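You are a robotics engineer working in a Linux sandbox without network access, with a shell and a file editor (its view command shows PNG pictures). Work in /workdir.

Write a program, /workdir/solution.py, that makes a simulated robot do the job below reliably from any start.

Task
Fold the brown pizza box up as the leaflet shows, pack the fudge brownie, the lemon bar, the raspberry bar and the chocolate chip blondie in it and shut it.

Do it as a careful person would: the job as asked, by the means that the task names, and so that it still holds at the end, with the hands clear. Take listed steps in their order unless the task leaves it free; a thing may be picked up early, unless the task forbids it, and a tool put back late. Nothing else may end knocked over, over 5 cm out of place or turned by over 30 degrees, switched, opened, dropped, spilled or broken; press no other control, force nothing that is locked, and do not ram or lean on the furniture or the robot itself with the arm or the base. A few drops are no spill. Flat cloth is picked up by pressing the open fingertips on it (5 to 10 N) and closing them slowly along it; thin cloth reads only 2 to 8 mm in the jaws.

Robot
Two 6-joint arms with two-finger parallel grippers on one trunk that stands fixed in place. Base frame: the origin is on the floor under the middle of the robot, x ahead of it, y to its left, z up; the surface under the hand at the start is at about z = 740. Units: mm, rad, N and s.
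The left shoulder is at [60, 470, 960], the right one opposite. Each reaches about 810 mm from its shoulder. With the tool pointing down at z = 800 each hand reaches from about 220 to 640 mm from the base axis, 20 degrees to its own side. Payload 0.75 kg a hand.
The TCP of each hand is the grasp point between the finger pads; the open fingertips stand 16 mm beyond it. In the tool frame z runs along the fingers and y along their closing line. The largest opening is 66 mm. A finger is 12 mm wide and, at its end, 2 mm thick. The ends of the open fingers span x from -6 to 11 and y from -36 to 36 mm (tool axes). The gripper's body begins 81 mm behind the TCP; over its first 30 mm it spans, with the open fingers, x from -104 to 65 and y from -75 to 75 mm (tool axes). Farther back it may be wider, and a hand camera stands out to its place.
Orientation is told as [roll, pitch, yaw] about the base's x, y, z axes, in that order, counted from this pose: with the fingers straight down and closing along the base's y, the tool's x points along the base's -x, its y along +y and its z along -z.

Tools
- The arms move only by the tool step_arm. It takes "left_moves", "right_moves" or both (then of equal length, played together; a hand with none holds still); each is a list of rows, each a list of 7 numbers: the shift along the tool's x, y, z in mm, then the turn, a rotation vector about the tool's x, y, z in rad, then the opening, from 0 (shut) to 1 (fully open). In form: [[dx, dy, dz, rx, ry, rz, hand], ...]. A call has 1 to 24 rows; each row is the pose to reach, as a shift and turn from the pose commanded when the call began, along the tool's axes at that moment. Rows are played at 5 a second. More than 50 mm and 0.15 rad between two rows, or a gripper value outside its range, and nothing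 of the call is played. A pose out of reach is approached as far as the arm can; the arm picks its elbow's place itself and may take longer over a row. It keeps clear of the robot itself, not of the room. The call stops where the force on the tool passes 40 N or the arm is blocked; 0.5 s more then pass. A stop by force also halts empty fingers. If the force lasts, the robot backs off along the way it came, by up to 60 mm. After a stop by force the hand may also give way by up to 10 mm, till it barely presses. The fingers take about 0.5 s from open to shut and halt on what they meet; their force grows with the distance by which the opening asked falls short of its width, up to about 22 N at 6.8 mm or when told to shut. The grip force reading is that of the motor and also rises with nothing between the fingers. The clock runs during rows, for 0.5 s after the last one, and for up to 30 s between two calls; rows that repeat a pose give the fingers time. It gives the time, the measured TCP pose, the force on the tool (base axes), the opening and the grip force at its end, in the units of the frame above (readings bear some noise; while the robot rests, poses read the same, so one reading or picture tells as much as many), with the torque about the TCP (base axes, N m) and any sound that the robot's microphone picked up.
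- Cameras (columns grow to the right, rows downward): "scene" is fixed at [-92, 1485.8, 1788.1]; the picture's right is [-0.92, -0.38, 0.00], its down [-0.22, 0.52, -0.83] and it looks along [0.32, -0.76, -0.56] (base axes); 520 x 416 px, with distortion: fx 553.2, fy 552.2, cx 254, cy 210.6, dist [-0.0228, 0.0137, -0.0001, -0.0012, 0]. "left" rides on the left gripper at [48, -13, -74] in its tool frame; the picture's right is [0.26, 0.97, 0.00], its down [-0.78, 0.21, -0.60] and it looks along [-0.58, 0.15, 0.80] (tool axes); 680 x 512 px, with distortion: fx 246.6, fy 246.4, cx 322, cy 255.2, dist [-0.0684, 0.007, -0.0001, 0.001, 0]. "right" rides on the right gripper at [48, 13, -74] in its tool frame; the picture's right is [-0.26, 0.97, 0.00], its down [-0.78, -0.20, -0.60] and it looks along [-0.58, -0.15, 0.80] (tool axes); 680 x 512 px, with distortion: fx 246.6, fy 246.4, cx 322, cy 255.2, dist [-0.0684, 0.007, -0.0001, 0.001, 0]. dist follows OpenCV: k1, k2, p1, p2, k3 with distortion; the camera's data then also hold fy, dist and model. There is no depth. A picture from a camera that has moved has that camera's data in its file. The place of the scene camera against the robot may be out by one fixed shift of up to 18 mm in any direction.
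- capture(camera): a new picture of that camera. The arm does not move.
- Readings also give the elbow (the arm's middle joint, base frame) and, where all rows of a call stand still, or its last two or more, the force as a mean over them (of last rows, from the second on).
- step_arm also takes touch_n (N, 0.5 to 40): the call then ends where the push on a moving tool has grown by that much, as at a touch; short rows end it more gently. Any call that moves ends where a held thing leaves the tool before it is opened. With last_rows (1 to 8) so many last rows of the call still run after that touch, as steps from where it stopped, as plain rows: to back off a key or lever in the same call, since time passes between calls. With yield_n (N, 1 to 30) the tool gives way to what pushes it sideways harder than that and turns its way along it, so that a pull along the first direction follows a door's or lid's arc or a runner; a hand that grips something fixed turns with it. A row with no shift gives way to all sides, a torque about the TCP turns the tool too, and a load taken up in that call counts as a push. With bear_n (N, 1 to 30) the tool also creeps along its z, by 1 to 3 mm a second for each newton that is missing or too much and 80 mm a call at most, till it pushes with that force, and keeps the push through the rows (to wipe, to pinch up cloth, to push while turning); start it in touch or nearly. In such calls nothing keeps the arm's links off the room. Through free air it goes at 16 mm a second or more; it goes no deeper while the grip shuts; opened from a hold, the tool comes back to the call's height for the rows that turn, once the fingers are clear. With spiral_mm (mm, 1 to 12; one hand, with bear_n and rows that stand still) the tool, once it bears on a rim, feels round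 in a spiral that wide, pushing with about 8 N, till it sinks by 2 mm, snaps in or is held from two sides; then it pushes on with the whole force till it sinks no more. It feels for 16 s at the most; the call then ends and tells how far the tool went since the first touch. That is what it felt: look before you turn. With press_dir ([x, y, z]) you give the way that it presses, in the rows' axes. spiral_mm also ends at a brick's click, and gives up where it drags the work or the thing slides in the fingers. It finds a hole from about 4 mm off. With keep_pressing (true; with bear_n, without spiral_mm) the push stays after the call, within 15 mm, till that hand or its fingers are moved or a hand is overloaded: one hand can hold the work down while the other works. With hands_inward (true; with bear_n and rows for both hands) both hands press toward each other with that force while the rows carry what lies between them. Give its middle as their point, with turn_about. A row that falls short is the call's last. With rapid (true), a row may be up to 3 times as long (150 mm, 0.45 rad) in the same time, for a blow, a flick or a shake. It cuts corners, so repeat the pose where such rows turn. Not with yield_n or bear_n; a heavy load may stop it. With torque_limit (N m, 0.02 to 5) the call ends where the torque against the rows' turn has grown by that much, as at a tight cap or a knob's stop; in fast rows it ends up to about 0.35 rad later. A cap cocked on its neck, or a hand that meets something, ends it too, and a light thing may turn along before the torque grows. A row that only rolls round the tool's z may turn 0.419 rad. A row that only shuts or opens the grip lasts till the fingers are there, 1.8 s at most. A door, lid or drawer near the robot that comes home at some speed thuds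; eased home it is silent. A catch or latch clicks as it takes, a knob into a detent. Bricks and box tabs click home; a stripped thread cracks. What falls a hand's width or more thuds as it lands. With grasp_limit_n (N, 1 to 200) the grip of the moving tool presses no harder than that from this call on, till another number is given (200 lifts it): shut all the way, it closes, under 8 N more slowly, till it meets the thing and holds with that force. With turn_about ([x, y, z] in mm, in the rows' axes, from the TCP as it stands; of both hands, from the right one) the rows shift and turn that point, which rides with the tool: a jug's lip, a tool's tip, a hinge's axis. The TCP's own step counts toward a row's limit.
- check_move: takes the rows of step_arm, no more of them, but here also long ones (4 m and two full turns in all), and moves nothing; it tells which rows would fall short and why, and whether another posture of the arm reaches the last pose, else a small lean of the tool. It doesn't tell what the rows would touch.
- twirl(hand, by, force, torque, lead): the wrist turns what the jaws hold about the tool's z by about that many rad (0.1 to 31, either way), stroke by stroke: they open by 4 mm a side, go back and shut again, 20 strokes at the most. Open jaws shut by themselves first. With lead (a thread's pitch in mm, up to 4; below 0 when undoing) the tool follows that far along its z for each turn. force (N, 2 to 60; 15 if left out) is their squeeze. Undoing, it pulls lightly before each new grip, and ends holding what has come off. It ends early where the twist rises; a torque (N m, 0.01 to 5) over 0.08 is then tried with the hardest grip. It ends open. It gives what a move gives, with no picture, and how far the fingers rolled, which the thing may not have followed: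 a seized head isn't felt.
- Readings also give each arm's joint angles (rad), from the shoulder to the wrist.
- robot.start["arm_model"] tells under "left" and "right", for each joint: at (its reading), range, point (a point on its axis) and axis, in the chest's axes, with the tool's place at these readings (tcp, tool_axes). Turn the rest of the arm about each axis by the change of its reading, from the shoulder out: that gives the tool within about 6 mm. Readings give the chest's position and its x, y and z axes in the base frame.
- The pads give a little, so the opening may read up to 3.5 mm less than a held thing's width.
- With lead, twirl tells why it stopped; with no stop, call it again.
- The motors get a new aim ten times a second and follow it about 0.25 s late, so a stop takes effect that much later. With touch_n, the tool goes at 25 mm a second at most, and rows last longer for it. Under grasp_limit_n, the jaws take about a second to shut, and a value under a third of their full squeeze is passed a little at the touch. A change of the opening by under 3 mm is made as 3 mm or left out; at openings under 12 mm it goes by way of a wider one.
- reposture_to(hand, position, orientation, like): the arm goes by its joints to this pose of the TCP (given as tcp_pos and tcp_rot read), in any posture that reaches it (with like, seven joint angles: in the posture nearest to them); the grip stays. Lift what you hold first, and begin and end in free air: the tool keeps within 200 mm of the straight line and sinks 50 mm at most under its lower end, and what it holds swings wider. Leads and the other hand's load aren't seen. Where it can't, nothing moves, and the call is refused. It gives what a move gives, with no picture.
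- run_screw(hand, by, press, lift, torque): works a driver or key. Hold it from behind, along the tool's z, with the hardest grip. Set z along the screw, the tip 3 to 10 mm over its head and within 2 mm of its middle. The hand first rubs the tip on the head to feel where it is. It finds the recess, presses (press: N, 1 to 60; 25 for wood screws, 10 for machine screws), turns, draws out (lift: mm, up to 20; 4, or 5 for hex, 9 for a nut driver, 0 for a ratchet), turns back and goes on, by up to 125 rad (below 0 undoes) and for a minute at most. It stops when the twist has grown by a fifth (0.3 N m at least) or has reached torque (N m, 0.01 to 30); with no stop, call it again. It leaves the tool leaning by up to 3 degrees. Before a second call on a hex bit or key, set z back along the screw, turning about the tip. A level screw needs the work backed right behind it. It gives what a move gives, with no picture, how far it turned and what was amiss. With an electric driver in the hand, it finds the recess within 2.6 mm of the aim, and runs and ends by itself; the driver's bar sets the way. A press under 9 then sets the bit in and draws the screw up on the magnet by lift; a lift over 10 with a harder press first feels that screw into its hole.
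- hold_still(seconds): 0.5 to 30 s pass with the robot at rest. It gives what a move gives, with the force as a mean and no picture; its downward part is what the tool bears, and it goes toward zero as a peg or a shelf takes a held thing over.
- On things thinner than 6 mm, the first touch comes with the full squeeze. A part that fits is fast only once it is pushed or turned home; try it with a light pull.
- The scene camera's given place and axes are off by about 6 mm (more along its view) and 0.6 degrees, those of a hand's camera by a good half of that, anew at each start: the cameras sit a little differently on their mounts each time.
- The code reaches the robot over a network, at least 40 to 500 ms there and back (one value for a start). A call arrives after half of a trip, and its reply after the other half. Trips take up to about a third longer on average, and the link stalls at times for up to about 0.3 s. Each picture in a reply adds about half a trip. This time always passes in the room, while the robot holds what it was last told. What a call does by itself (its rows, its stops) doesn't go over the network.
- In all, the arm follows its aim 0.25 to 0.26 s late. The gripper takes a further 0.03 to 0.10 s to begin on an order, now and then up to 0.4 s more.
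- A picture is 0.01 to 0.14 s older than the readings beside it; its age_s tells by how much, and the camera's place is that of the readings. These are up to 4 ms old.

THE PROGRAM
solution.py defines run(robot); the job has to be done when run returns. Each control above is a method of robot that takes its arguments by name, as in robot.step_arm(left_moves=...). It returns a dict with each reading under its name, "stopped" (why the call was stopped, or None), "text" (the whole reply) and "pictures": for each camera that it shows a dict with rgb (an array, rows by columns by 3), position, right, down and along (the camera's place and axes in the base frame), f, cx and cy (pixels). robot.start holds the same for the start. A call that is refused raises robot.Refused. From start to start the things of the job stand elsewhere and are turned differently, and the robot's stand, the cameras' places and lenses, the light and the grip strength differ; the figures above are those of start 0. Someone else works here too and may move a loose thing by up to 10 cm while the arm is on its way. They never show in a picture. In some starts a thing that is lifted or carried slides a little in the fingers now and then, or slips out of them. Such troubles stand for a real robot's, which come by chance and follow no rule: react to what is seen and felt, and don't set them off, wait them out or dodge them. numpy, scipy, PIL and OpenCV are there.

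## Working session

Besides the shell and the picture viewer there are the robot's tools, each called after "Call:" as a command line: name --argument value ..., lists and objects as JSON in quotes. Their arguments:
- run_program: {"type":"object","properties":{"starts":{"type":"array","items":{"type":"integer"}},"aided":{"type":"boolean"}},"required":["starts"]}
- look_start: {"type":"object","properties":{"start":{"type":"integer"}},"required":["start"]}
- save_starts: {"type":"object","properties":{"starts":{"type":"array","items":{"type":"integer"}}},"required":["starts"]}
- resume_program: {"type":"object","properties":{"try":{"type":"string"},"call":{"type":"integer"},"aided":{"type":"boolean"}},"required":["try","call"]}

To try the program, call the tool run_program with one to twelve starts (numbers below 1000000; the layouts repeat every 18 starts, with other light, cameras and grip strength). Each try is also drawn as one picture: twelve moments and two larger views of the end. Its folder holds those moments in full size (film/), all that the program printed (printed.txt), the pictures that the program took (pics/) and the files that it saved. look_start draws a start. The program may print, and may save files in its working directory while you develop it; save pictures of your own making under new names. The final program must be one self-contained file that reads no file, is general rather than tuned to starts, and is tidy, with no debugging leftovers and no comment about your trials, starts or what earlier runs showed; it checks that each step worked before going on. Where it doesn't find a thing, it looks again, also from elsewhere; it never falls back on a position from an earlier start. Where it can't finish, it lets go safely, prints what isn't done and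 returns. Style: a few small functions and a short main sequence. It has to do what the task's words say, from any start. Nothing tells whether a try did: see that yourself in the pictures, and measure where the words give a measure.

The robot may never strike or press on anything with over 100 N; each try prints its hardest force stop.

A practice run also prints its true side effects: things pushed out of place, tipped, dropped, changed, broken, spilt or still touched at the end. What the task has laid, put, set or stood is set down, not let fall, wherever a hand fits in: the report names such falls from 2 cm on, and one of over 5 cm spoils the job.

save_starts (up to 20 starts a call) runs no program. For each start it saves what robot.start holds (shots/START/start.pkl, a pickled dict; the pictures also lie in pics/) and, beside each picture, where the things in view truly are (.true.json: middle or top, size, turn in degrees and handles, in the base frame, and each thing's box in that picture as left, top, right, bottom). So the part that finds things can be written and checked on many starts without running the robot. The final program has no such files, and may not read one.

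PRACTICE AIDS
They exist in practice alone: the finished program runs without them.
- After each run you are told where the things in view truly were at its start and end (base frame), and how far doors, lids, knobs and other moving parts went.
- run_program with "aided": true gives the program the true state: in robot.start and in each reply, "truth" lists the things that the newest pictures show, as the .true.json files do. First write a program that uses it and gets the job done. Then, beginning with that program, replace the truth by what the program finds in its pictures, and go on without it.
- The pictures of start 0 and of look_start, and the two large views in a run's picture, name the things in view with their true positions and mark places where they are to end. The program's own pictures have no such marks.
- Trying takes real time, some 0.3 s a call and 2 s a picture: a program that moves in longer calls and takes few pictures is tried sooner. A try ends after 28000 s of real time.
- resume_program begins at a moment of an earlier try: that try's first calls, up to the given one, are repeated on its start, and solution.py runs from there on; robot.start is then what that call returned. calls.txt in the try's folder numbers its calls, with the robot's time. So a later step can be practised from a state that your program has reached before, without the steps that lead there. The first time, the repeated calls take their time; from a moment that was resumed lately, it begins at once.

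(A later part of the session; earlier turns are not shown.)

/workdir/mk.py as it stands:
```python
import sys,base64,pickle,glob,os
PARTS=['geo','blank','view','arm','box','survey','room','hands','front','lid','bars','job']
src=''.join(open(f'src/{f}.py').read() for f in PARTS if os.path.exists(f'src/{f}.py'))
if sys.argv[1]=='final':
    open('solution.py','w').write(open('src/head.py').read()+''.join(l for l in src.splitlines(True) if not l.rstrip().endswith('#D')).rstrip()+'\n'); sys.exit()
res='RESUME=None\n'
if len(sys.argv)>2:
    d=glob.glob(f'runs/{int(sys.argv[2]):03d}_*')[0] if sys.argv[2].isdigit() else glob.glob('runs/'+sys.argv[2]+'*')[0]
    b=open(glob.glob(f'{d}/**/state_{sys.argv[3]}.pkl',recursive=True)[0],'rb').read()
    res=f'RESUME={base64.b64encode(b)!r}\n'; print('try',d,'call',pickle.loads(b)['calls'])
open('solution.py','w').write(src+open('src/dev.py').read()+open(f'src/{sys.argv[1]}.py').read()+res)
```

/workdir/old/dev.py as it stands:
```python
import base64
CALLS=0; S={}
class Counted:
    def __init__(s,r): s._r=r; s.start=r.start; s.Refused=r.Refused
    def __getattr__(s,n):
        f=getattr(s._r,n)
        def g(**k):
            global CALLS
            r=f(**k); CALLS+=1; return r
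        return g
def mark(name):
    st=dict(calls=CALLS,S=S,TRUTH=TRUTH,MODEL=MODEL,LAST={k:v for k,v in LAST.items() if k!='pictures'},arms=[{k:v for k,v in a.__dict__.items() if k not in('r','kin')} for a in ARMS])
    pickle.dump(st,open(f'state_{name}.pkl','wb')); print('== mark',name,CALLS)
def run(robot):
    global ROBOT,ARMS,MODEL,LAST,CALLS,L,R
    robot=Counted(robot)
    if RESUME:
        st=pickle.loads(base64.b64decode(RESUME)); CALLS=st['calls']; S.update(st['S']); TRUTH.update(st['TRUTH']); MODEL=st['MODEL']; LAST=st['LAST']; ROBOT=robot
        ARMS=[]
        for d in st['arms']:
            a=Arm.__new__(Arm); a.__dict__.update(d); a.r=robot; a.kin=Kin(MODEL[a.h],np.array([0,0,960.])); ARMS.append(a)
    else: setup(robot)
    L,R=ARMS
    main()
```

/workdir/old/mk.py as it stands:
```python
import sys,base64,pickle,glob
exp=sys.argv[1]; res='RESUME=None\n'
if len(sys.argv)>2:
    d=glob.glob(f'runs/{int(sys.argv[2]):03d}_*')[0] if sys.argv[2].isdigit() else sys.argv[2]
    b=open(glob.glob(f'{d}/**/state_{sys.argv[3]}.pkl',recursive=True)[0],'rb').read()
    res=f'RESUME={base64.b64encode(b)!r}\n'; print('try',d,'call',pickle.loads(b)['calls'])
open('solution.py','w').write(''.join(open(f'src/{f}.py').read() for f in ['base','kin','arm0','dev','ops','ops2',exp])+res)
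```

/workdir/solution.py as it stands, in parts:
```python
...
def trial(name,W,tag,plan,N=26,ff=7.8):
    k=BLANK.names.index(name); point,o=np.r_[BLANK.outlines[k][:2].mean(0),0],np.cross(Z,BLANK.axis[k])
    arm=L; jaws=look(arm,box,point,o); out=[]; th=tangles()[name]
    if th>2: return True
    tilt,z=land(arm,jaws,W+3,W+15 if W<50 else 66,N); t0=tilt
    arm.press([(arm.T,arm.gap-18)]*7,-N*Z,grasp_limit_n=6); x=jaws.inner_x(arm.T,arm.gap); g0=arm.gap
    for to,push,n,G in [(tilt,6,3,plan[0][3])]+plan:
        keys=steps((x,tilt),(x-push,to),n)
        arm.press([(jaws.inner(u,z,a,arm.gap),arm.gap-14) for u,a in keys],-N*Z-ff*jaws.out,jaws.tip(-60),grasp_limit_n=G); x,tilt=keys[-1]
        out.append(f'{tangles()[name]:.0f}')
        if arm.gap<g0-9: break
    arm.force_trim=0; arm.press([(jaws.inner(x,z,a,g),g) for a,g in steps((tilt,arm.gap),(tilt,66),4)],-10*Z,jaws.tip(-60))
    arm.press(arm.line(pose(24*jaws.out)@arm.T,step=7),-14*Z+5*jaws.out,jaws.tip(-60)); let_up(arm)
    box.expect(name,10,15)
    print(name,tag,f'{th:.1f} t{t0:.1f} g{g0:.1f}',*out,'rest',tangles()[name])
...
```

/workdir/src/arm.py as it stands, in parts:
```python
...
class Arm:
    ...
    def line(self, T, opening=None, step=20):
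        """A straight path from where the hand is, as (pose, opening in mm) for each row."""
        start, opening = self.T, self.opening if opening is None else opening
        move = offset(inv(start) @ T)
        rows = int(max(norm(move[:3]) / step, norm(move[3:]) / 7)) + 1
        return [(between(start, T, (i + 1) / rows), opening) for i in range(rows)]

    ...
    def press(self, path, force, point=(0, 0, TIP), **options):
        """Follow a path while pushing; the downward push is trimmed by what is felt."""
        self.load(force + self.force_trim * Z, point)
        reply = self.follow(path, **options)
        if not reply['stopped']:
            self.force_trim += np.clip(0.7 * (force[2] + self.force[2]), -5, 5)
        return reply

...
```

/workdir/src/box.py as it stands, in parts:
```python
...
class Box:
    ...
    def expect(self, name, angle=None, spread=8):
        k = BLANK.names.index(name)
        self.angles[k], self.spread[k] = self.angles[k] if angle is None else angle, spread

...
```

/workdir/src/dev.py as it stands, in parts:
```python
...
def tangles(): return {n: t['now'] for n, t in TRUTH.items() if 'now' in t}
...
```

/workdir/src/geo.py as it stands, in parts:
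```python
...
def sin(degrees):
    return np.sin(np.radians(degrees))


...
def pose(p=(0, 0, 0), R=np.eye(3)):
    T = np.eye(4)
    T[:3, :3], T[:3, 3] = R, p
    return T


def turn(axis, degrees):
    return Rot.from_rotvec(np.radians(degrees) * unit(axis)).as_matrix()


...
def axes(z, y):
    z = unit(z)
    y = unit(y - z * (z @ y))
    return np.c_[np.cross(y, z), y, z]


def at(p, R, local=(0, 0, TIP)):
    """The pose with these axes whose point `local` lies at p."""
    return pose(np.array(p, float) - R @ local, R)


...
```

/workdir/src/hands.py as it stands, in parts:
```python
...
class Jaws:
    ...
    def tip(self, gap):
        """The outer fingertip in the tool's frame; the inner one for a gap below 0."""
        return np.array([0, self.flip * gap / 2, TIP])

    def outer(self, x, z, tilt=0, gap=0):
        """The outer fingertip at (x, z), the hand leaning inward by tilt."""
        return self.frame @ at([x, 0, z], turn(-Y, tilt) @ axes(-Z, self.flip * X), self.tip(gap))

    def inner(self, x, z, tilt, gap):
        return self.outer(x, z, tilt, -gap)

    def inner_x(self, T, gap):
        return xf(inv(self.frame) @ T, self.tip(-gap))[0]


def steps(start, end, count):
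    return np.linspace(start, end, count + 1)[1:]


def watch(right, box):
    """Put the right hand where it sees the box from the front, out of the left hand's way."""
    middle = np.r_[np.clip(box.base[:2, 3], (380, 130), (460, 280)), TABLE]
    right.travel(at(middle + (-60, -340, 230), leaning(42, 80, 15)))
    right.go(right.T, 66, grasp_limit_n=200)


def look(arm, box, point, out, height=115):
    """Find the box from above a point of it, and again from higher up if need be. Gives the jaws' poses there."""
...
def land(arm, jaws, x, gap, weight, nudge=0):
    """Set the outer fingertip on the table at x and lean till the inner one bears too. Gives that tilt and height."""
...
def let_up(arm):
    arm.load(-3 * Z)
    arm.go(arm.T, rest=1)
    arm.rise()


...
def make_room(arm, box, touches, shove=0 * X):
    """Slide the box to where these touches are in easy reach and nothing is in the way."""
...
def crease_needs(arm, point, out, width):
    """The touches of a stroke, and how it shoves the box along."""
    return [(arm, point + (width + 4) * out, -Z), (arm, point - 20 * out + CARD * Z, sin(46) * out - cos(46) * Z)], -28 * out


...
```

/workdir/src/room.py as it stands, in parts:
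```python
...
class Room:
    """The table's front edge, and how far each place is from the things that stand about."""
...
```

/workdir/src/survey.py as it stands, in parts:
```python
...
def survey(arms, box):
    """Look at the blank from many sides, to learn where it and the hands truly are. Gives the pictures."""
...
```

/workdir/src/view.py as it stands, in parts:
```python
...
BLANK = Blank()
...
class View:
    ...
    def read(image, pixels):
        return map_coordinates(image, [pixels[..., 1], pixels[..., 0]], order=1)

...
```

Call:
run_program --starts '[0,3,4,5,8,12]' --aided true

```text
start 0: the program ran to its end; ended at 523 s after 377 calls; force stops 0; side effects: none; picture: runs/090_start0/film.png
truly, at the start (base frame, mm): brown pizza box middle [458.0, 199.0, 741.0], turned 17.0 degrees; fudge brownie middle [595.0, -283.0, 754.0], turned 74.0 degrees; brown pizza box inside top [457.0, 201.0, 743.0], turned 17.0 degrees; lemon bar middle [619.0, -213.0, 754.0], turned 72.0 degrees; raspberry bar middle [491.0, -247.0, 754.0], turned 70.0 degrees; chocolate chip blondie middle [515.0, -177.0, 754.0], turned 68.0 degrees; brown pizza box left front ear middle [380.0, 48.0, 741.0], turned to -0.0 degrees (shut 90.0, open 0.0); brown pizza box left side middle [345.0, 165.0, 741.0], turned to 0.0 degrees (shut 90.0, open 0.0); brown pizza box front wall middle [493.0, 81.0, 741.0], turned to -0.0 degrees (shut 90.0, open 0.0); brown pizza box left back ear middle [309.0, 282.0, 741.0], turned to 0.0 degrees (shut 90.0, open 0.0); brown pizza box wall top middle [502.0, 52.0, 741.0], turned to -0.0 degrees (shut 90.0, open 0.0); brown pizza box inner wall middle [510.0, 24.0, 741.0], turned to -0.0 degrees (shut 90.0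, open 0.0); air vent middle [360.0, -395.0, 751.0], turned -90.0 degrees; bottle collar middle [450.0, -395.0, 752.0], turned -90.0 degrees; small baking sheet middle [555.0, -230.0, 746.0], turned 71.0 degrees; brown pizza box back wall middle [422.0, 317.0, 741.0], turned to -0.0 degrees (shut 90.0, open 0.0)
truly, at the end (base frame, mm): brown pizza box middle [428.0, 183.0, 742.0], turned 16.0 degrees; fudge brownie middle [595.0, -283.0, 754.0], turned 74.0 degrees; brown pizza box inside top [427.0, 184.0, 743.0], turned 16.0 degrees; lemon bar middle [619.0, -213.0, 754.0], turned 72.0 degrees; raspberry bar middle [491.0, -247.0, 754.0], turned 70.0 degrees; chocolate chip blondie middle [515.0, -177.0, 754.0], turned 68.0 degrees; brown pizza box right side middle [541.0, 215.0, 744.0], turned to 5.7 degrees (shut 90.0, open 0.0); brown pizza box right back ear middle [508.0, 333.0, 744.0], turned to 0.0 degrees (shut 90.0, open 0.0); brown pizza box right front ear middle [575.0, 97.0, 744.0], turned to 0.0 degrees (shut 90.0, open 0.0); brown pizza box back wall middle [394.0, 301.0, 742.0], turned to -0.0 degrees (shut 90.0, open 0.0); brown pizza box front wall middle [461.0, 64.0, 742.0], turned to 0.1 degrees (shut 90.0, open 0.0); brown pizza box wall top middle [469.0, 35.0, 742.0], turned to -0.0 degrees (shut 90.0, open 0.0); box leaflet middle [746.0, 147.0, 873.0], turned -92.0 degrees; brown pizza box inner wall middle [477.0, 7.0, 742.0], turned to -0.0 degrees (shut 90.0, open 0.0); brown pizza box left side middle [314.0, 150.0, 742.0], turned to 0.8 degrees (shut 90.0, open 0.0); brown pizza box right lid wing middle [465.0, 447.0, 742.0], turned to 0.0 degrees (shut 90.0, open 0.0)
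truly, parts that move: brown pizza box left front ear turns from 90 (shut) to 0 (open) degrees: -0 at the start, -0 to 0.1 on the way, 0 at the end; brown pizza box left side turns from 90 (shut) to 0 (open) degrees: 0 at the start, 0 to 11.9 on the way, 0.8 at the end; brown pizza box front wall turns from 90 (shut) to 0 (open) degrees: -0 at the start, -0 to 0.1 on the way, 0.1 at the end; brown pizza box left back ear turns from 90 (shut) to 0 (open) degrees: 0 at the start, 0 to 0.1 on the way, 0 at the end; brown pizza box wall top turns from 90 (shut) to 0 (open) degrees: -0 at the start, -0 to -0 on the way, -0 at the end; brown pizza box inner wall turns from 90 (shut) to 0 (open) degrees: -0 at the start, -0 to -0 on the way, -0 at the end; brown pizza box back wall turns from 90 (shut) to 0 (open) degrees: -0 at the start, -0 to -0 on the way, -0 at the end; brown pizza box right lid wing turns from 90 (shut) to 0 (open) degrees: 0 at the start, 0 to 0 on the way, 0 at the end
misfit [2.7 2.9 2.7 2.9 3.7 2.  1.4 1.  2.1 1.1 0.9]
   plan 0.2 11.5 [430. 190.] 16 0
left 3 0.0 t-2.2 g61.5 1 12 0 rest 0.1
left 1 0.1 t-2.5 g65.5 0 11 0 rest 0.1
left 3 0.1 t-2.2 g60.9 0 0 rest 0.0
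left 1 0.0 t-2.2 g61.4 1 12 0 rest 0.1
   plan 0.1 2.2 [430. 170.] 13 0
left 6 0.1 t-2.2 g62.1 1 12 0 rest 0.4
   plan 0.1 4.4 [420. 180.] 13 0
right 1 0.0 t-2.2 g62.9 1 12 0 rest 0.2
right 3 0.2 t-2.8 g62.5 1 12 0 rest 0.2
right 1 0.2 t-2.5 g62.8 1 13 0 rest 0.0
   plan 0.1 2.6 [420. 180.] 14 0
right 3 0.0 t-2.8 g62.1 1 12 0 rest 0.1
right 6 0.1 t-2.5 g61.5 1 13 19 24 6 rest 5.7

start 3: the program ran to its end; ended at 368 s after 260 calls; force stops 1, the hardest at 40 N; side effects: none; picture: runs/090_start3/film.png
truly, at the start (base frame, mm): brown pizza box middle [510.0, 313.0, 741.0], turned -3.0 degrees; fudge brownie middle [438.0, -100.0, 754.0], turned -56.0 degrees; brown pizza box inside top [510.0, 314.0, 743.0], turned -3.0 degrees; lemon bar middle [477.0, -164.0, 754.0], turned -58.0 degrees; raspberry bar middle [532.0, -43.0, 754.0], turned -60.0 degrees; chocolate chip blondie middle [571.0, -107.0, 754.0], turned -62.0 degrees; brown pizza box left front ear middle [385.0, 197.0, 741.0], turned to -0.0 degrees (shut 90.0, open 0.0); brown pizza box left side middle [392.0, 320.0, 741.0], turned to 0.0 degrees (shut 90.0, open 0.0); brown pizza box front wall middle [503.0, 190.0, 741.0], turned to -0.0 degrees (shut 90.0, open 0.0); brown pizza box wall top middle [501.0, 160.0, 741.0], turned to -0.0 degrees (shut 90.0, open 0.0); brown pizza box inner wall middle [499.0, 130.0, 741.0], turned to -0.0 degrees (shut 90.0, open 0.0); small baking sheet middle [505.0, -103.0, 746.0], turned -59.0 degrees; air vent middle [460.0, -295.0, 751.0], turned -90.0 degrees; handle ring middle [375.0, -350.0, 757.0], turned -90.0 degrees; brown pizza box left back ear middle [400.0, 442.0, 741.0], turned to 0.0 degrees (shut 90.0, open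 0.0); bottle nipple middle [450.0, -380.0, 758.0], turned -90.0 degrees
truly, at the end (base frame, mm): brown pizza box middle [447.0, 298.0, 742.0], turned -6.0 degrees; fudge brownie middle [438.0, -100.0, 754.0], turned -56.0 degrees; brown pizza box inside top [447.0, 300.0, 743.0], turned -6.0 degrees; lemon bar middle [477.0, -164.0, 754.0], turned -58.0 degrees; raspberry bar middle [532.0, -43.0, 754.0], turned -60.0 degrees; chocolate chip blondie middle [571.0, -107.0, 754.0], turned -62.0 degrees; brown pizza box right side middle [565.0, 286.0, 744.0], turned to 6.3 degrees (shut 90.0, open 0.0); brown pizza box right back ear middle [577.0, 408.0, 744.0], turned to 0.0 degrees (shut 90.0, open 0.0); brown pizza box right front ear middle [552.0, 164.0, 744.0], turned to 0.0 degrees (shut 90.0, open 0.0); brown pizza box back wall middle [460.0, 421.0, 742.0], turned to -0.0 degrees (shut 90.0, open 0.0); brown pizza box front wall middle [435.0, 176.0, 742.0], turned to 0.0 degrees (shut 90.0, open 0.0); brown pizza box wall top middle [432.0, 146.0, 742.0], turned to -0.0 degrees (shut 90.0, open 0.0); brown pizza box inner wall middle [429.0, 117.0, 742.0], turned to -0.0 degrees (shut 90.0, open 0.0); brown pizza box left side middle [330.0, 310.0, 742.0], turned to 0.0 degrees (shut 90.0, open 0.0); small baking sheet middle [505.0, -103.0, 746.0], turned -59.0 degrees; brown pizza box right lid wing middle [579.0, 531.0, 742.0], turned to 0.0 degrees (shut 90.0, open 0.0)
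truly, parts that move: brown pizza box left front ear turns from 90 (shut) to 0 (open) degrees: -0 at the start, -0 to -0 on the way, 0 at the end; brown pizza box left side turns from 90 (shut) to 0 (open) degrees: 0 at the start, 0 to 11.5 on the way, 0 at the end; brown pizza box front wall turns from 90 (shut) to 0 (open) degrees: -0 at the start, -0 to 0.1 on the way, 0 at the end; brown pizza box wall top turns from 90 (shut) to 0 (open) degrees: -0 at the start, -0 to -0 on the way, -0 at the end; brown pizza box inner wall turns from 90 (shut) to 0 (open) degrees: -0 at the start, -0 to -0 on the way, -0 at the end; brown pizza box left back ear turns from 90 (shut) to 0 (open) degrees: 0 at the start, 0 to 0.1 on the way, 0.1 at the end; brown pizza box left lid wing turns from 90 (shut) to 0 (open) degrees: 0 at the start, 0 to 0 on the way, 0 at the end; brown pizza box lid turns from 90 (shut) to 0 (open) degrees: 0 at the start, 0 to 0 on the way, 0 at the end
misfit [1.1 5.5 1.8 1.7 4.4 2.5 1.  1.  0.7 1.9 1.1]
   plan 0.2 3.7 [490. 300.] -4 0
left 3 0.0 t-2.5 g60.5 0 11 0 rest 0.1
left 1 0.1 t-2.5 g61.9 0 11 0 rest 0.1
left 3 0.1 t-2.5 g61.0 0 12 0 rest 0.1
   ! 154 ['stopped in row 3 (left hand): the force on the tool passed its limit at 40 N (the readings are from after the stop); the commanded pose is now the measured one']
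left 1 0.1 t-2.5 g60.7 0 0 rest 0.0
left 6 0.0 t-2.2 g61.2 0 11 0 rest 0.0
   plan 0.2 9.2 [440. 300.] -6 0
right 1 0.0 t-2.5 g62.3 1 12 1 rest 1.0
right 3 1.0 t-2.2 g62.1 2 13 19 24 6 rest 6.3

start 4: the program ran to its end; ended at 683 s after 448 calls; force stops 0; side effects: none; picture: runs/090_start4/film.png
truly, at the start (base frame, mm): brown pizza box middle [355.0, 160.0, 741.0], turned -21.0 degrees; fudge brownie middle [498.0, -179.0, 754.0], turned 107.0 degrees; brown pizza box inside top [356.0, 162.0, 743.0], turned -21.0 degrees; lemon bar middle [480.0, -106.0, 754.0], turned 105.0 degrees; raspberry bar middle [391.0, -205.0, 754.0], turned 103.0 degrees; chocolate chip blondie middle [373.0, -132.0, 754.0], turned 101.0 degrees; brown pizza box left side middle [245.0, 202.0, 741.0], turned to 0.0 degrees (shut 90.0, open 0.0); brown pizza box front wall middle [312.0, 45.0, 741.0], turned to -0.0 degrees (shut 90.0, open 0.0); small baking sheet middle [435.0, -156.0, 746.0], turned 104.0 degrees; brown pizza box wall top middle [301.0, 17.0, 741.0], turned to -0.0 degrees (shut 90.0, open 0.0); brown pizza box left front ear middle [202.0, 87.0, 741.0], turned to -0.0 degrees (shut 90.0, open 0.0); brown pizza box right side middle [466.0, 118.0, 741.0], turned to 0.0 degrees (shut 90.0, open 0.0); brown pizza box back wall middle [399.0, 275.0, 741.0], turned to -0.0 degrees (shut 90.0, open 0.0); brown pizza box inner wall middle [291.0, -11.0, 741.0], turned to -0.0 degrees (shut 90.0, open 0.0); brown pizza box right front ear middle [422.0, 4.0, 741.0], turned to -0.0 degrees (shut 90.0, open 0.0); brown pizza box left back ear middle [289.0, 317.0, 741.0], turned to 0.0 degrees (shut 90.0, open 0.0)
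truly, at the end (base frame, mm): brown pizza box middle [382.0, 186.0, 742.0], turned -20.0 degrees; fudge brownie middle [498.0, -179.0, 754.0], turned 107.0 degrees; brown pizza box inside top [383.0, 187.0, 743.0], turned -20.0 degrees; lemon bar middle [480.0, -106.0, 754.0], turned 105.0 degrees; raspberry bar middle [391.0, -205.0, 754.0], turned 103.0 degrees; chocolate chip blondie middle [373.0, -132.0, 754.0], turned 101.0 degrees; brown pizza box right side middle [493.0, 144.0, 743.0], turned to 3.9 degrees (shut 90.0, open 0.0); brown pizza box right back ear middle [535.0, 259.0, 743.0], turned to 0.0 degrees (shut 90.0, open 0.0); brown pizza box right front ear middle [450.0, 30.0, 743.0], turned to 0.0 degrees (shut 90.0, open 0.0); brown pizza box back wall middle [425.0, 301.0, 741.0], turned to -0.0 degrees (shut 90.0, open 0.0); brown pizza box front wall middle [339.0, 70.0, 742.0], turned to 0.1 degrees (shut 90.0, open 0.0); brown pizza box wall top middle [328.0, 42.0, 742.0], turned to -0.0 degrees (shut 90.0, open 0.0); brown pizza box inner wall middle [318.0, 15.0, 742.0], turned to -0.0 degrees (shut 90.0, open 0.0); brown pizza box left side middle [271.0, 227.0, 742.0], turned to 0.1 degrees (shut 90.0, open 0.0); box leaflet middle [724.0, 48.0, 873.0], turned -88.0 degrees; brown pizza box right lid wing middle [569.0, 377.0, 742.0], turned to 0.0 degrees (shut 90.0, open 0.0)
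truly, parts that move: brown pizza box left side turns from 90 (shut) to 0 (open) degrees: 0 at the start, 0 to 11.8 on the way, 0.1 at the end; brown pizza box front wall turns from 90 (shut) to 0 (open) degrees: -0 at the start, -0 to 0.1 on the way, 0.1 at the end; brown pizza box wall top turns from 90 (shut) to 0 (open) degrees: -0 at the start, -0 to -0 on the way, -0 at the end; brown pizza box left front ear turns from 90 (shut) to 0 (open) degrees: -0 at the start, -0 to -0 on the way, 0 at the end; brown pizza box right side turns from 90 (shut) to 0 (open) degrees: 0 at the start, 0 to 18.9 on the way, 3.9 at the end; brown pizza box back wall turns from 90 (shut) to 0 (open) degrees: -0 at the start, -0 to -0 on the way, -0 at the end; brown pizza box inner wall turns from 90 (shut) to 0 (open) degrees: -0 at the start, -0 to -0 on the way, -0 at the end; brown pizza box right front ear turns from 90 (shut) to 0 (open) degrees: -0 at the start, -0 to -0 on the way, 0 at the end
misfit [1.3 2.2 1.4 2.3 3.2 4.7 1.1 0.5 0.8 1.6 0.9]
   plan 2.7 50.1 [410. 200.] -21 0
left 3 0.0 t-2.5 g61.4 1 0 0 rest 0.1
left 1 0.1 t-2.8 g61.4 0 0 rest 0.3
left 3 0.3 t-2.2 g61.4 1 0 rest 0.0
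   plan 2.6 2.2 [410. 200.] -21 0
   plan 3.4 2.2 [410. 210.] -22 0
   plan 3.4 4.4 [410. 210.] -22 0
left 1 0.0 t-2.2 g61.1 0 0 rest 0.2
   plan 3.3 1.9 [410. 210.] -22 0
left 6 0.2 t-2.5 g61.1 1 12 0 rest 0.1
   plan 0.3 15.0 [370. 190.] -23 0
right 1 0.0 t-1.9 g62.9 1 0 rest 0.0
right 3 0.0 t-2.5 g62.4 1 12 0 rest 0.1
right 1 0.1 t-2.8 g63.2 0 12 0 rest 0.0
   plan 0.1 4.4 [370. 190.] -23 0
right 3 0.0 t-2.5 g61.6 1 12 0 rest 0.2
right 6 0.2 t-2.8 g63.2 0 13 19 4 rest 3.9

start 5: the program ran to its end; ended at 426 s after 353 calls; force stops 0; side effects: none; picture: runs/090_start5/film.png
truly, at the start (base frame, mm): brown pizza box middle [328.0, 285.0, 741.0], turned 12.0 degrees; fudge brownie middle [584.0, -174.0, 754.0], turned 98.0 degrees; brown pizza box inside top [327.0, 286.0, 743.0], turned 12.0 degrees; lemon bar middle [578.0, -99.0, 754.0], turned 96.0 degrees; raspberry bar middle [475.0, -184.0, 754.0], turned 94.0 degrees; chocolate chip blondie middle [468.0, -109.0, 754.0], turned 92.0 degrees; air vent middle [360.0, -295.0, 751.0], turned -90.0 degrees; bottle collar middle [450.0, -295.0, 752.0], turned -90.0 degrees; small baking sheet middle [526.0, -141.0, 746.0], turned 95.0 degrees; travel cap middle [535.0, -310.0, 761.0], turned -90.0 degrees; training bottle middle [435.0, -390.0, 789.0], turned -90.0 degrees; bottle nipple middle [350.0, -380.0, 758.0], turned -90.0 degrees; handle ring middle [275.0, -350.0, 757.0], turned -90.0 degrees; brown pizza box wall top middle [360.0, 135.0, 741.0], turned to -0.0 degrees (shut 90.0, open 0.0); brown pizza box front wall middle [354.0, 164.0, 741.0], turned to -0.0 degrees (shut 90.0, open 0.0); brown pizza box inner wall middle [366.0, 106.0, 741.0], turned to -0.0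 degrees (shut 90.0, open 0.0)
truly, at the end (base frame, mm): brown pizza box middle [431.0, 208.0, 742.0], turned 11.0 degrees; fudge brownie middle [584.0, -174.0, 754.0], turned 98.0 degrees; brown pizza box inside top [430.0, 209.0, 743.0], turned 11.0 degrees; lemon bar middle [578.0, -99.0, 754.0], turned 96.0 degrees; raspberry bar middle [475.0, -184.0, 754.0], turned 94.0 degrees; chocolate chip blondie middle [468.0, -109.0, 754.0], turned 92.0 degrees; brown pizza box right side middle [547.0, 230.0, 743.0], turned to 3.6 degrees (shut 90.0, open 0.0); brown pizza box right back ear middle [523.0, 351.0, 743.0], turned to 0.0 degrees (shut 90.0, open 0.0); brown pizza box right front ear middle [570.0, 110.0, 743.0], turned to 0.1 degrees (shut 90.0, open 0.0); box leaflet middle [720.0, 234.0, 873.0], turned -76.0 degrees; brown pizza box back wall middle [407.0, 329.0, 742.0], turned to 0.0 degrees (shut 90.0, open 0.0); brown pizza box front wall middle [455.0, 87.0, 742.0], turned to 0.0 degrees (shut 90.0, open 0.0); brown pizza box wall top middle [460.0, 57.0, 742.0], turned to -0.0 degrees (shut 90.0, open 0.0); brown pizza box inner wall middle [466.0, 28.0, 742.0], turned to -0.0 degrees (shut 90.0, open 0.0); brown pizza box left side middle [315.0, 185.0, 742.0], turned to 0.0 degrees (shut 90.0, open 0.0); brown pizza box right lid wing middle [489.0, 469.0, 742.0], turned to 0.0 degrees (shut 90.0, open 0.0)
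truly, parts that move: brown pizza box wall top turns from 90 (shut) to 0 (open) degrees: -0 at the start, -0 to -0 on the way, -0 at the end; brown pizza box front wall turns from 90 (shut) to 0 (open) degrees: -0 at the start, -0 to 0.1 on the way, 0 at the end; brown pizza box inner wall turns from 90 (shut) to 0 (open) degrees: -0 at the start, -0 to -0 on the way, -0 at the end; brown pizza box left front ear turns from 90 (shut) to 0 (open) degrees: -0 at the start, -0 to 0.1 on the way, 0.1 at the end; brown pizza box right lid wing turns from 90 (shut) to 0 (open) degrees: 0 at the start, 0 to 0 on the way, 0 at the end; brown pizza box right back ear turns from 90 (shut) to 0 (open) degrees: 0 at the start, 0 to 0 on the way, 0 at the end; brown pizza box lid turns from 90 (shut) to 0 (open) degrees: -0 at the start, -0 to -0 on the way, 0 at the end; brown pizza box back wall turns from 90 (shut) to 0 (open) degrees: -0 at the start, -0 to -0 on the way, 0 at the end
misfit [3.1 3.3 1.7 1.7 1.  1.7 1.1 0.9 1.  1.8 0.5]
   plan 0.7 135.0 [430. 240.] 11 0
left 3 0.0 t-2.5 g61.8 0 11 0 rest 0.1
left 1 0.1 t-2.5 g62.5 0 11 0 rest 0.1
left 3 0.1 t-2.2 g62.8 0 0 rest 0.1
left 1 0.1 t-2.2 g62.2 0 0 rest 0.0
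   plan 0.1 1.5 [430. 220.] 9 0
left 6 0.0 t-2.2 g62.0 0 12 0 rest 0.0
right 1 0.0 t-2.5 g61.0 1 12 0 rest 0.0
right 3 0.0 t-2.2 g63.2 1 13 0 rest 0.2
   plan 0.1 2.6 [420. 210.] 8 0
right 1 0.2 t-2.5 g62.0 1 12 0 rest 0.0
right 3 0.0 t-2.5 g61.5 1 12 0 rest 0.0
right 6 0.0 t-2.5 g62.8 1 13 19 4 rest 3.6

start 8: the program ran to its end; ended at 327 s after 289 calls; force stops 0; side effects: none; picture: runs/090_start8/film.png
truly, at the start (base frame, mm): brown pizza box middle [341.0, 155.0, 741.0], turned 11.0 degrees; fudge brownie middle [543.0, -276.0, 754.0], turned 113.0 degrees; brown pizza box inside top [341.0, 157.0, 743.0], turned 11.0 degrees; lemon bar middle [517.0, -205.0, 754.0], turned 111.0 degrees; raspberry bar middle [440.0, -314.0, 754.0], turned 109.0 degrees; chocolate chip blondie middle [414.0, -244.0, 754.0], turned 107.0 degrees; small baking sheet middle [479.0, -260.0, 746.0], turned 110.0 degrees; bottle collar middle [450.0, -445.0, 752.0], turned -90.0 degrees; travel cap middle [535.0, -460.0, 761.0], turned -90.0 degrees; air vent middle [360.0, -445.0, 751.0], turned -90.0 degrees; training bottle middle [435.0, -540.0, 789.0], turned -90.0 degrees; brown pizza box left front ear middle [249.0, 12.0, 741.0], turned to -0.0 degrees (shut 90.0, open 0.0); brown pizza box front wall middle [365.0, 34.0, 741.0], turned to -0.0 degrees (shut 90.0, open 0.0); bottle nipple middle [350.0, -530.0, 758.0], turned -90.0 degrees; brown pizza box wall top middle [371.0, 5.0, 741.0], turned to -0.0 degrees (shut 90.0, open 0.0); brown pizza box inner wall middle [377.0, -24.0, 741.0], turned to -0.0 degrees (shut 90.0, open 0.0)
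truly, at the end (base frame, mm): brown pizza box middle [393.0, 112.0, 742.0], turned 11.0 degrees; fudge brownie middle [543.0, -276.0, 754.0], turned 113.0 degrees; brown pizza box inside top [392.0, 114.0, 743.0], turned 11.0 degrees; lemon bar middle [517.0, -205.0, 754.0], turned 111.0 degrees; raspberry bar middle [440.0, -314.0, 754.0], turned 109.0 degrees; chocolate chip blondie middle [414.0, -244.0, 754.0], turned 107.0 degrees; brown pizza box right side middle [508.0, 135.0, 743.0], turned to 3.7 degrees (shut 90.0, open 0.0); brown pizza box right back ear middle [485.0, 255.0, 743.0], turned to 0.0 degrees (shut 90.0, open 0.0); brown pizza box right front ear middle [532.0, 15.0, 743.0], turned to 0.0 degrees (shut 90.0, open 0.0); brown pizza box back wall middle [369.0, 233.0, 741.0], turned to -0.0 degrees (shut 90.0, open 0.0); brown pizza box front wall middle [416.0, -9.0, 742.0], turned to 0.0 degrees (shut 90.0, open 0.0); box leaflet middle [697.0, 141.0, 873.0], turned -84.0 degrees; brown pizza box wall top middle [422.0, -38.0, 742.0], turned to -0.0 degrees (shut 90.0, open 0.0); brown pizza box inner wall middle [428.0, -67.0, 742.0], turned to -0.0 degrees (shut 90.0, open 0.0); brown pizza box left side middle [277.0, 90.0, 743.0], turned to 2.4 degrees (shut 90.0, open 0.0); brown pizza box right lid wing middle [451.0, 373.0, 742.0], turned to 0.0 degrees (shut 90.0, open 0.0)
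truly, parts that move: brown pizza box left front ear turns from 90 (shut) to 0 (open) degrees: -0 at the start, -0 to -0 on the way, 0 at the end; brown pizza box front wall turns from 90 (shut) to 0 (open) degrees: -0 at the start, -0 to 0.1 on the way, 0 at the end; brown pizza box wall top turns from 90 (shut) to 0 (open) degrees: -0 at the start, -0 to -0 on the way, -0 at the end; brown pizza box inner wall turns from 90 (shut) to 0 (open) degrees: -0 at the start, -0 to -0 on the way, -0 at the end; brown pizza box left side turns from 90 (shut) to 0 (open) degrees: -0 at the start, -0 to 16.9 on the way, 2.4 at the end; brown pizza box right lid wing turns from 90 (shut) to 0 (open) degrees: 0 at the start, 0 to 0 on the way, 0 at the end; brown pizza box lid turns from 90 (shut) to 0 (open) degrees: 0 at the start, 0 to 0 on the way, 0 at the end; brown pizza box right back ear turns from 90 (shut) to 0 (open) degrees: 0 at the start, 0 to 0 on the way, 0 at the end
misfit [2.5 3.9 1.9 2.4 2.6 1.9 1.2 0.9 1.5 2.6 1. ]
   plan 3.4 112.5 [410. 120.] 12 0
left 3 0.0 t-2.2 g62.0 1 12 0 rest 0.1
left 1 0.1 t-2.2 g60.1 0 0 0 rest 0.1
left 3 0.1 t-2.5 g64.0 0 12 0 rest 0.1
   plan 2.9 2.1 [410. 120.] 12 0
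left 1 0.1 t-2.5 g64.7 0 11 0 rest 0.0
left 6 0.0 t-2.5 g64.7 0 12 17 2 rest 2.2
   plan 0.2 10.4 [380. 120.] 11 0
right 1 0.0 t-2.2 g62.4 1 12 0 rest 0.1
right 3 0.1 t-2.2 g63.4 1 13 19 4 rest 3.7

start 12: the program ran to its end; ended at 327 s after 264 calls; force stops 0; side effects: none; picture: runs/090_start12/film.png
truly, at the start (base frame, mm): brown pizza box middle [507.0, 284.0, 741.0], turned -3.0 degrees; fudge brownie middle [387.0, -63.0, 754.0], turned -112.0 degrees; brown pizza box inside top [507.0, 286.0, 743.0], turned -3.0 degrees; lemon bar middle [355.0, -132.0, 754.0], turned -114.0 degrees; raspberry bar middle [486.0, -110.0, 754.0], turned -116.0 degrees; chocolate chip blondie middle [455.0, -178.0, 754.0], turned -118.0 degrees; small baking sheet middle [421.0, -121.0, 746.0], turned -115.0 degrees; brown pizza box left side middle [389.0, 291.0, 741.0], turned to 0.0 degrees (shut 90.0, open 0.0); brown pizza box left front ear middle [382.0, 168.0, 741.0], turned to -0.0 degrees (shut 90.0, open 0.0); air vent middle [410.0, -295.0, 751.0], turned -90.0 degrees; brown pizza box front wall middle [499.0, 161.0, 741.0], turned to -0.0 degrees (shut 90.0, open 0.0); brown pizza box wall top middle [498.0, 131.0, 741.0], turned to -0.0 degrees (shut 90.0, open 0.0); brown pizza box left back ear middle [396.0, 413.0, 741.0], turned to 0.0 degrees (shut 90.0, open 0.0); brown pizza box inner wall middle [496.0, 102.0, 741.0], turned to -0.0 degrees (shut 90.0, open 0.0); brown pizza box back wall middle [514.0, 407.0, 741.0], turned to -0.0 degrees (shut 90.0, open 0.0); handle ring middle [325.0, -350.0, 757.0], turned -90.0 degrees
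truly, at the end (base frame, mm): brown pizza box middle [444.0, 286.0, 742.0], turned -6.0 degrees; fudge brownie middle [387.0, -63.0, 754.0], turned -112.0 degrees; brown pizza box inside top [444.0, 288.0, 743.0], turned -6.0 degrees; lemon bar middle [355.0, -132.0, 754.0], turned -114.0 degrees; raspberry bar middle [486.0, -110.0, 754.0], turned -116.0 degrees; chocolate chip blondie middle [455.0, -178.0, 754.0], turned -118.0 degrees; brown pizza box right side middle [562.0, 274.0, 744.0], turned to 4.4 degrees (shut 90.0, open 0.0); brown pizza box right back ear middle [574.0, 396.0, 744.0], turned to 0.0 degrees (shut 90.0, open 0.0); brown pizza box right front ear middle [549.0, 152.0, 744.0], turned to 0.0 degrees (shut 90.0, open 0.0); brown pizza box back wall middle [457.0, 409.0, 741.0], turned to -0.0 degrees (shut 90.0, open 0.0); brown pizza box front wall middle [432.0, 163.0, 742.0], turned to 0.0 degrees (shut 90.0, open 0.0); brown pizza box wall top middle [429.0, 134.0, 742.0], turned to -0.0 degrees (shut 90.0, open 0.0); brown pizza box inner wall middle [426.0, 104.0, 742.0], turned to -0.0 degrees (shut 90.0, open 0.0); small baking sheet middle [421.0, -121.0, 746.0], turned -115.0 degrees; brown pizza box left side middle [327.0, 298.0, 742.0], turned to 0.0 degrees (shut 90.0, open 0.0); box leaflet middle [788.0, 207.0, 873.0], turned -96.0 degrees
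truly, parts that move: brown pizza box left side turns from 90 (shut) to 0 (open) degrees: 0 at the start, 0 to 11.4 on the way, 0 at the end; brown pizza box left front ear turns from 90 (shut) to 0 (open) degrees: -0 at the start, -0 to -0 on the way, 0 at the end; brown pizza box front wall turns from 90 (shut) to 0 (open) degrees: -0 at the start, -0 to 0.1 on the way, 0 at the end; brown pizza box wall top turns from 90 (shut) to 0 (open) degrees: -0 at the start, -0 to -0 on the way, -0 at the end; brown pizza box left back ear turns from 90 (shut) to 0 (open) degrees: 0 at the start, 0 to 0 on the way, 0 at the end; brown pizza box inner wall turns from 90 (shut) to 0 (open) degrees: -0 at the start, -0 to -0 on the way, -0 at the end; brown pizza box back wall turns from 90 (shut) to 0 (open) degrees: -0 at the start, -0 to -0 on the way, -0 at the end; brown pizza box left lid wing turns from 90 (shut) to 0 (open) degrees: 0 at the start, 0 to 0 on the way, 0 at the end
misfit [1.3 4.5 1.3 1.5 2.7 2.6 1.  1.4 1.2 1.4 1. ]
   plan 0.2 6.0 [490. 290.] -3 0
left 3 0.0 t-2.2 g61.9 1 11 0 rest 0.1
left 1 0.1 t-2.2 g61.9 0 11 0 rest 0.0
left 3 0.0 t-2.2 g61.4 0 11 0 rest 0.1
left 1 0.1 t-1.9 g62.9 1 11 0 rest 0.0
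left 6 0.0 t-2.2 g61.7 0 11 0 rest 0.0
   plan 0.2 5.8 [440. 290.] -6 0
right 1 0.0 t-2.8 g61.4 0 13 0 rest 0.3
right 3 0.3 t-2.2 g62.4 2 13 18 4 rest 4.4
```

```bash
cd /workdir && cat > src/e2.py <<'E'
def trial(name,W,G=6,N=26,ff=7.8,push=0.65,nudge=0,t0=None,flip=1,roll=0,yaw=0,dwell=0,first=6):
    k=BLANK.names.index(name); point,o=np.r_[BLANK.outlines[k][:2].mean(0),0],np.cross(Z,BLANK.axis[k])
    arm=L; jaws=look(arm,box,point,o); out=[]; th=tangles()[name]
    if th>1.5: return True
    jaws.flip*=flip
    if roll or yaw:
        f=jaws.frame; jaws.outer=lambda x,z,tilt=0,gap=0: f@at([x,0,z],turn(-Y,tilt)@turn(Z,yaw)@turn(X,roll)@axes(-Z,jaws.flip*X),jaws.tip(gap)+(8*X*np.sign((turn(X,roll)@axes(-Z,jaws.flip*X))[2,0])*-1 if roll else 0))
    tilt,z=land(arm,jaws,W-1 if nudge else W+3,66,N,nudge)
    if t0: tilt=t0; arm.press([(jaws.outer(W+3,-0.5,tilt,66),66)]*2,-N*Z); z=-0.5+66*sin(2.4)
    t0=tilt
    arm.press([(arm.T,arm.gap-18)]*7,-N*Z,grasp_limit_n=6); x=jaws.inner_x(arm.T,arm.gap); g0=arm.gap
    for to,p,n in [(tilt,first,3),(7.5,10*push,5)]+[(a,1.5*push,1) for a in np.arange(9,17,1.5)]:
        keys=steps((x,tilt),(x-p,to),n)
        arm.press([(jaws.inner(u,z,a,arm.gap),arm.gap-14) for u,a in keys],-N*Z-ff*jaws.out,jaws.tip(-60),grasp_limit_n=G); x,tilt=keys[-1]
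        out.append(f'{tangles()[name]:.1f}/{arm.gap:.1f}/{arm.force@jaws.out:.0f}')
        if arm.gap<g0-9: break
        if dwell and tilt==7.5: arm.robot.hold_still(seconds=dwell); break
    arm.force_trim=0; arm.press([(jaws.inner(x,z,a,g),g) for a,g in steps((tilt,arm.gap),(tilt,66),4)],-10*Z,jaws.tip(-60))
    if push: arm.press(arm.line(pose(15*jaws.out)@arm.T,step=7),-14*Z+5*jaws.out,jaws.tip(-60))
    let_up(arm)
    box.expect(name,3,8)
    print(f'{th:.1f} t{t0:.1f} g{g0:.1f}',*out,'rest',tangles()[name])
V=[dict(),dict(G=7.5,push=0,ff=0,first=0),dict(G=12,push=0,ff=0,first=0),dict(N=16,G=7.5,ff=5),dict(dwell=30),dict(t0=-3.3,ff=13),dict(nudge=8),dict(yaw=15),dict(roll=20),dict(flip=-1)]
def main():
    global compare
    compare=lambda *a:None
    for v in V:
        print(v)
        if trial('left',53,**v): break
E
python mk.py e2 085_start3 d
```

```text
try runs/085_start3 call 66
```

Call:
resume_program --try "runs/085_start3" --call 66 --aided true

```text
start 3: the program ran to its end; ended at 129 s after 31 calls; force stops 0; side effects: none; picture: runs/091_start3/film.png
truly, at the start (base frame, mm): brown pizza box middle [510.0, 313.0, 741.0], turned -3.0 degrees; fudge brownie middle [438.0, -100.0, 754.0], turned -56.0 degrees; brown pizza box inside top [510.0, 314.0, 743.0], turned -3.0 degrees; lemon bar middle [477.0, -164.0, 754.0], turned -58.0 degrees; raspberry bar middle [532.0, -43.0, 754.0], turned -60.0 degrees; chocolate chip blondie middle [571.0, -107.0, 754.0], turned -62.0 degrees; brown pizza box left front ear middle [385.0, 197.0, 741.0], turned to -0.0 degrees (shut 90.0, open 0.0); brown pizza box left side middle [392.0, 320.0, 741.0], turned to 0.0 degrees (shut 90.0, open 0.0); brown pizza box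 front wall middle [503.0, 190.0, 741.0], turned to -0.0 degrees (shut 90.0, open 0.0); brown pizza box wall top middle [501.0, 160.0, 741.0], turned to -0.0 degrees (shut 90.0, open 0.0); brown pizza box inner wall middle [499.0, 130.0, 741.0], turned to -0.0 degrees (shut 90.0, open 0.0); small baking sheet middle [505.0, -103.0, 746.0], turned -59.0 degrees; air vent middle [460.0, -295.0, 751.0], turned -90.0 degrees; handle ring middle [375.0, -350.0, 757.0], turned -90.0 degrees; brown pizza box left back ear middle [400.0, 442.0, 741.0], turned to 0.0 degrees (shut 90.0, open 0.0); bottle nipple middle [450.0, -380.0, 758.0], turned -90.0 degrees
truly, at the end (base frame, mm): brown pizza box middle [466.0, 300.0, 742.0], turned -4.0 degrees; fudge brownie middle [438.0, -100.0, 754.0], turned -56.0 degrees; brown pizza box inside top [466.0, 301.0, 743.0], turned -4.0 degrees; lemon bar middle [477.0, -164.0, 754.0], turned -58.0 degrees; raspberry bar middle [532.0, -43.0, 754.0], turned -60.0 degrees; chocolate chip blondie middle [571.0, -107.0, 754.0], turned -62.0 degrees; brown pizza box left side middle [348.0, 308.0, 743.0], turned to 4.1 degrees (shut 90.0, open 0.0); brown pizza box left back ear middle [357.0, 430.0, 743.0], turned to 0.0 degrees (shut 90.0, open 0.0); brown pizza box left front ear middle [340.0, 186.0, 743.0], turned to 0.0 degrees (shut 90.0, open 0.0); brown pizza box back wall middle [475.0, 423.0, 742.0], turned to -0.0 degrees (shut 90.0, open 0.0); brown pizza box front wall middle [458.0, 177.0, 742.0], turned to 0.0 degrees (shut 90.0, open 0.0); brown pizza box wall top middle [456.0, 147.0, 742.0], turned to 0.0 degrees (shut 90.0, open 0.0); brown pizza box inner wall middle [454.0, 118.0, 742.0], turned to 0.0 degrees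 (shut 90.0, open 0.0); brown pizza box right side middle [584.0, 292.0, 742.0], turned to 0.0 degrees (shut 90.0, open 0.0); small baking sheet middle [505.0, -103.0, 746.0], turned -59.0 degrees; brown pizza box left lid wing middle [375.0, 551.0, 742.0], turned to 0.0 degrees (shut 90.0, open 0.0)
truly, parts that move: brown pizza box left front ear turns from 90 (shut) to 0 (open) degrees: -0 at the start, -0 to -0 on the way, 0 at the end; brown pizza box left side turns from 90 (shut) to 0 (open) degrees: 0 at the start, 0 to 20.9 on the way, 4.1 at the end; brown pizza box front wall turns from 90 (shut) to 0 (open) degrees: -0 at the start, -0 to 0.1 on the way, 0 at the end; brown pizza box wall top turns from 90 (shut) to 0 (open) degrees: -0 at the start, -0 to -0 on the way, 0 at the end; brown pizza box inner wall turns from 90 (shut) to 0 (open) degrees: -0 at the start, -0 to -0 on the way, 0 at the end; brown pizza box left back ear turns from 90 (shut) to 0 (open) degrees: 0 at the start, 0 to 0 on the way, 0 at the end; brown pizza box back wall turns from 90 (shut) to 0 (open) degrees: -0 at the start, -0 to 0.1 on the way, -0 at the end; brown pizza box right side turns from 90 (shut) to 0 (open) degrees: 0 at the start, 0 to 0 on the way, 0 at the end
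{}
0.0 t-2.5 g62.1 0.0/60.7/10 11.1/59.8/11 12.7/59.8/12 14.4/59.6/12 16.3/59.3/13 17.7/59.3/13 19.1/59.1/13 20.9/59.1/12 rest 4.1
{'G': 7.5, 'push': 0, 'ff': 0, 'first': 0}
```

```bash
cd /workdir && python - <<'E'
s=open('src/e2.py').read()
i=s.index('V=[')
s=s[:i].replace("dwell=0,first=6)","dwell=0,first=6,plan=None)").replace("[(a,1.5*push,1) for a in np.arange(9,17,1.5)]","plan").replace("f'{tangles()[name]:.1f}/{arm.gap:.1f}/{arm.force@jaws.out:.0f}'","f'{tangles()[name]:.0f}'")+'''STEP=dict(plan=[(a,1,1) for a in np.arange(9,25,1.5)])
FINE=dict(plan=[(a,0.7,1) for a in np.arange(8.5,25,1)],G=7.5)
CONT=dict(plan=[(a,2.6,16) for a in np.arange(11.5,25,4)])
def main():
    global compare
    views=survey((L,R),box); box.room=Room(views,box); watch(R,box)
    compare=lambda *a:None
    for name,W,sx,Vs in (('left',53,-1,'STEP FINE CONT STEP'),('right',53,1,'CONT STEP FINE')):
        for v in Vs.split():
            make_room(L,box,*crease_needs(L,sx*91.4*X,sx*X,53)); print(name,v,end=' ')
            if trial(name,W,**globals()[v]): print(); break
'''
open('src/e2.py','w').write(s)
E
python mk.py e2
```

```text
(no output)
```

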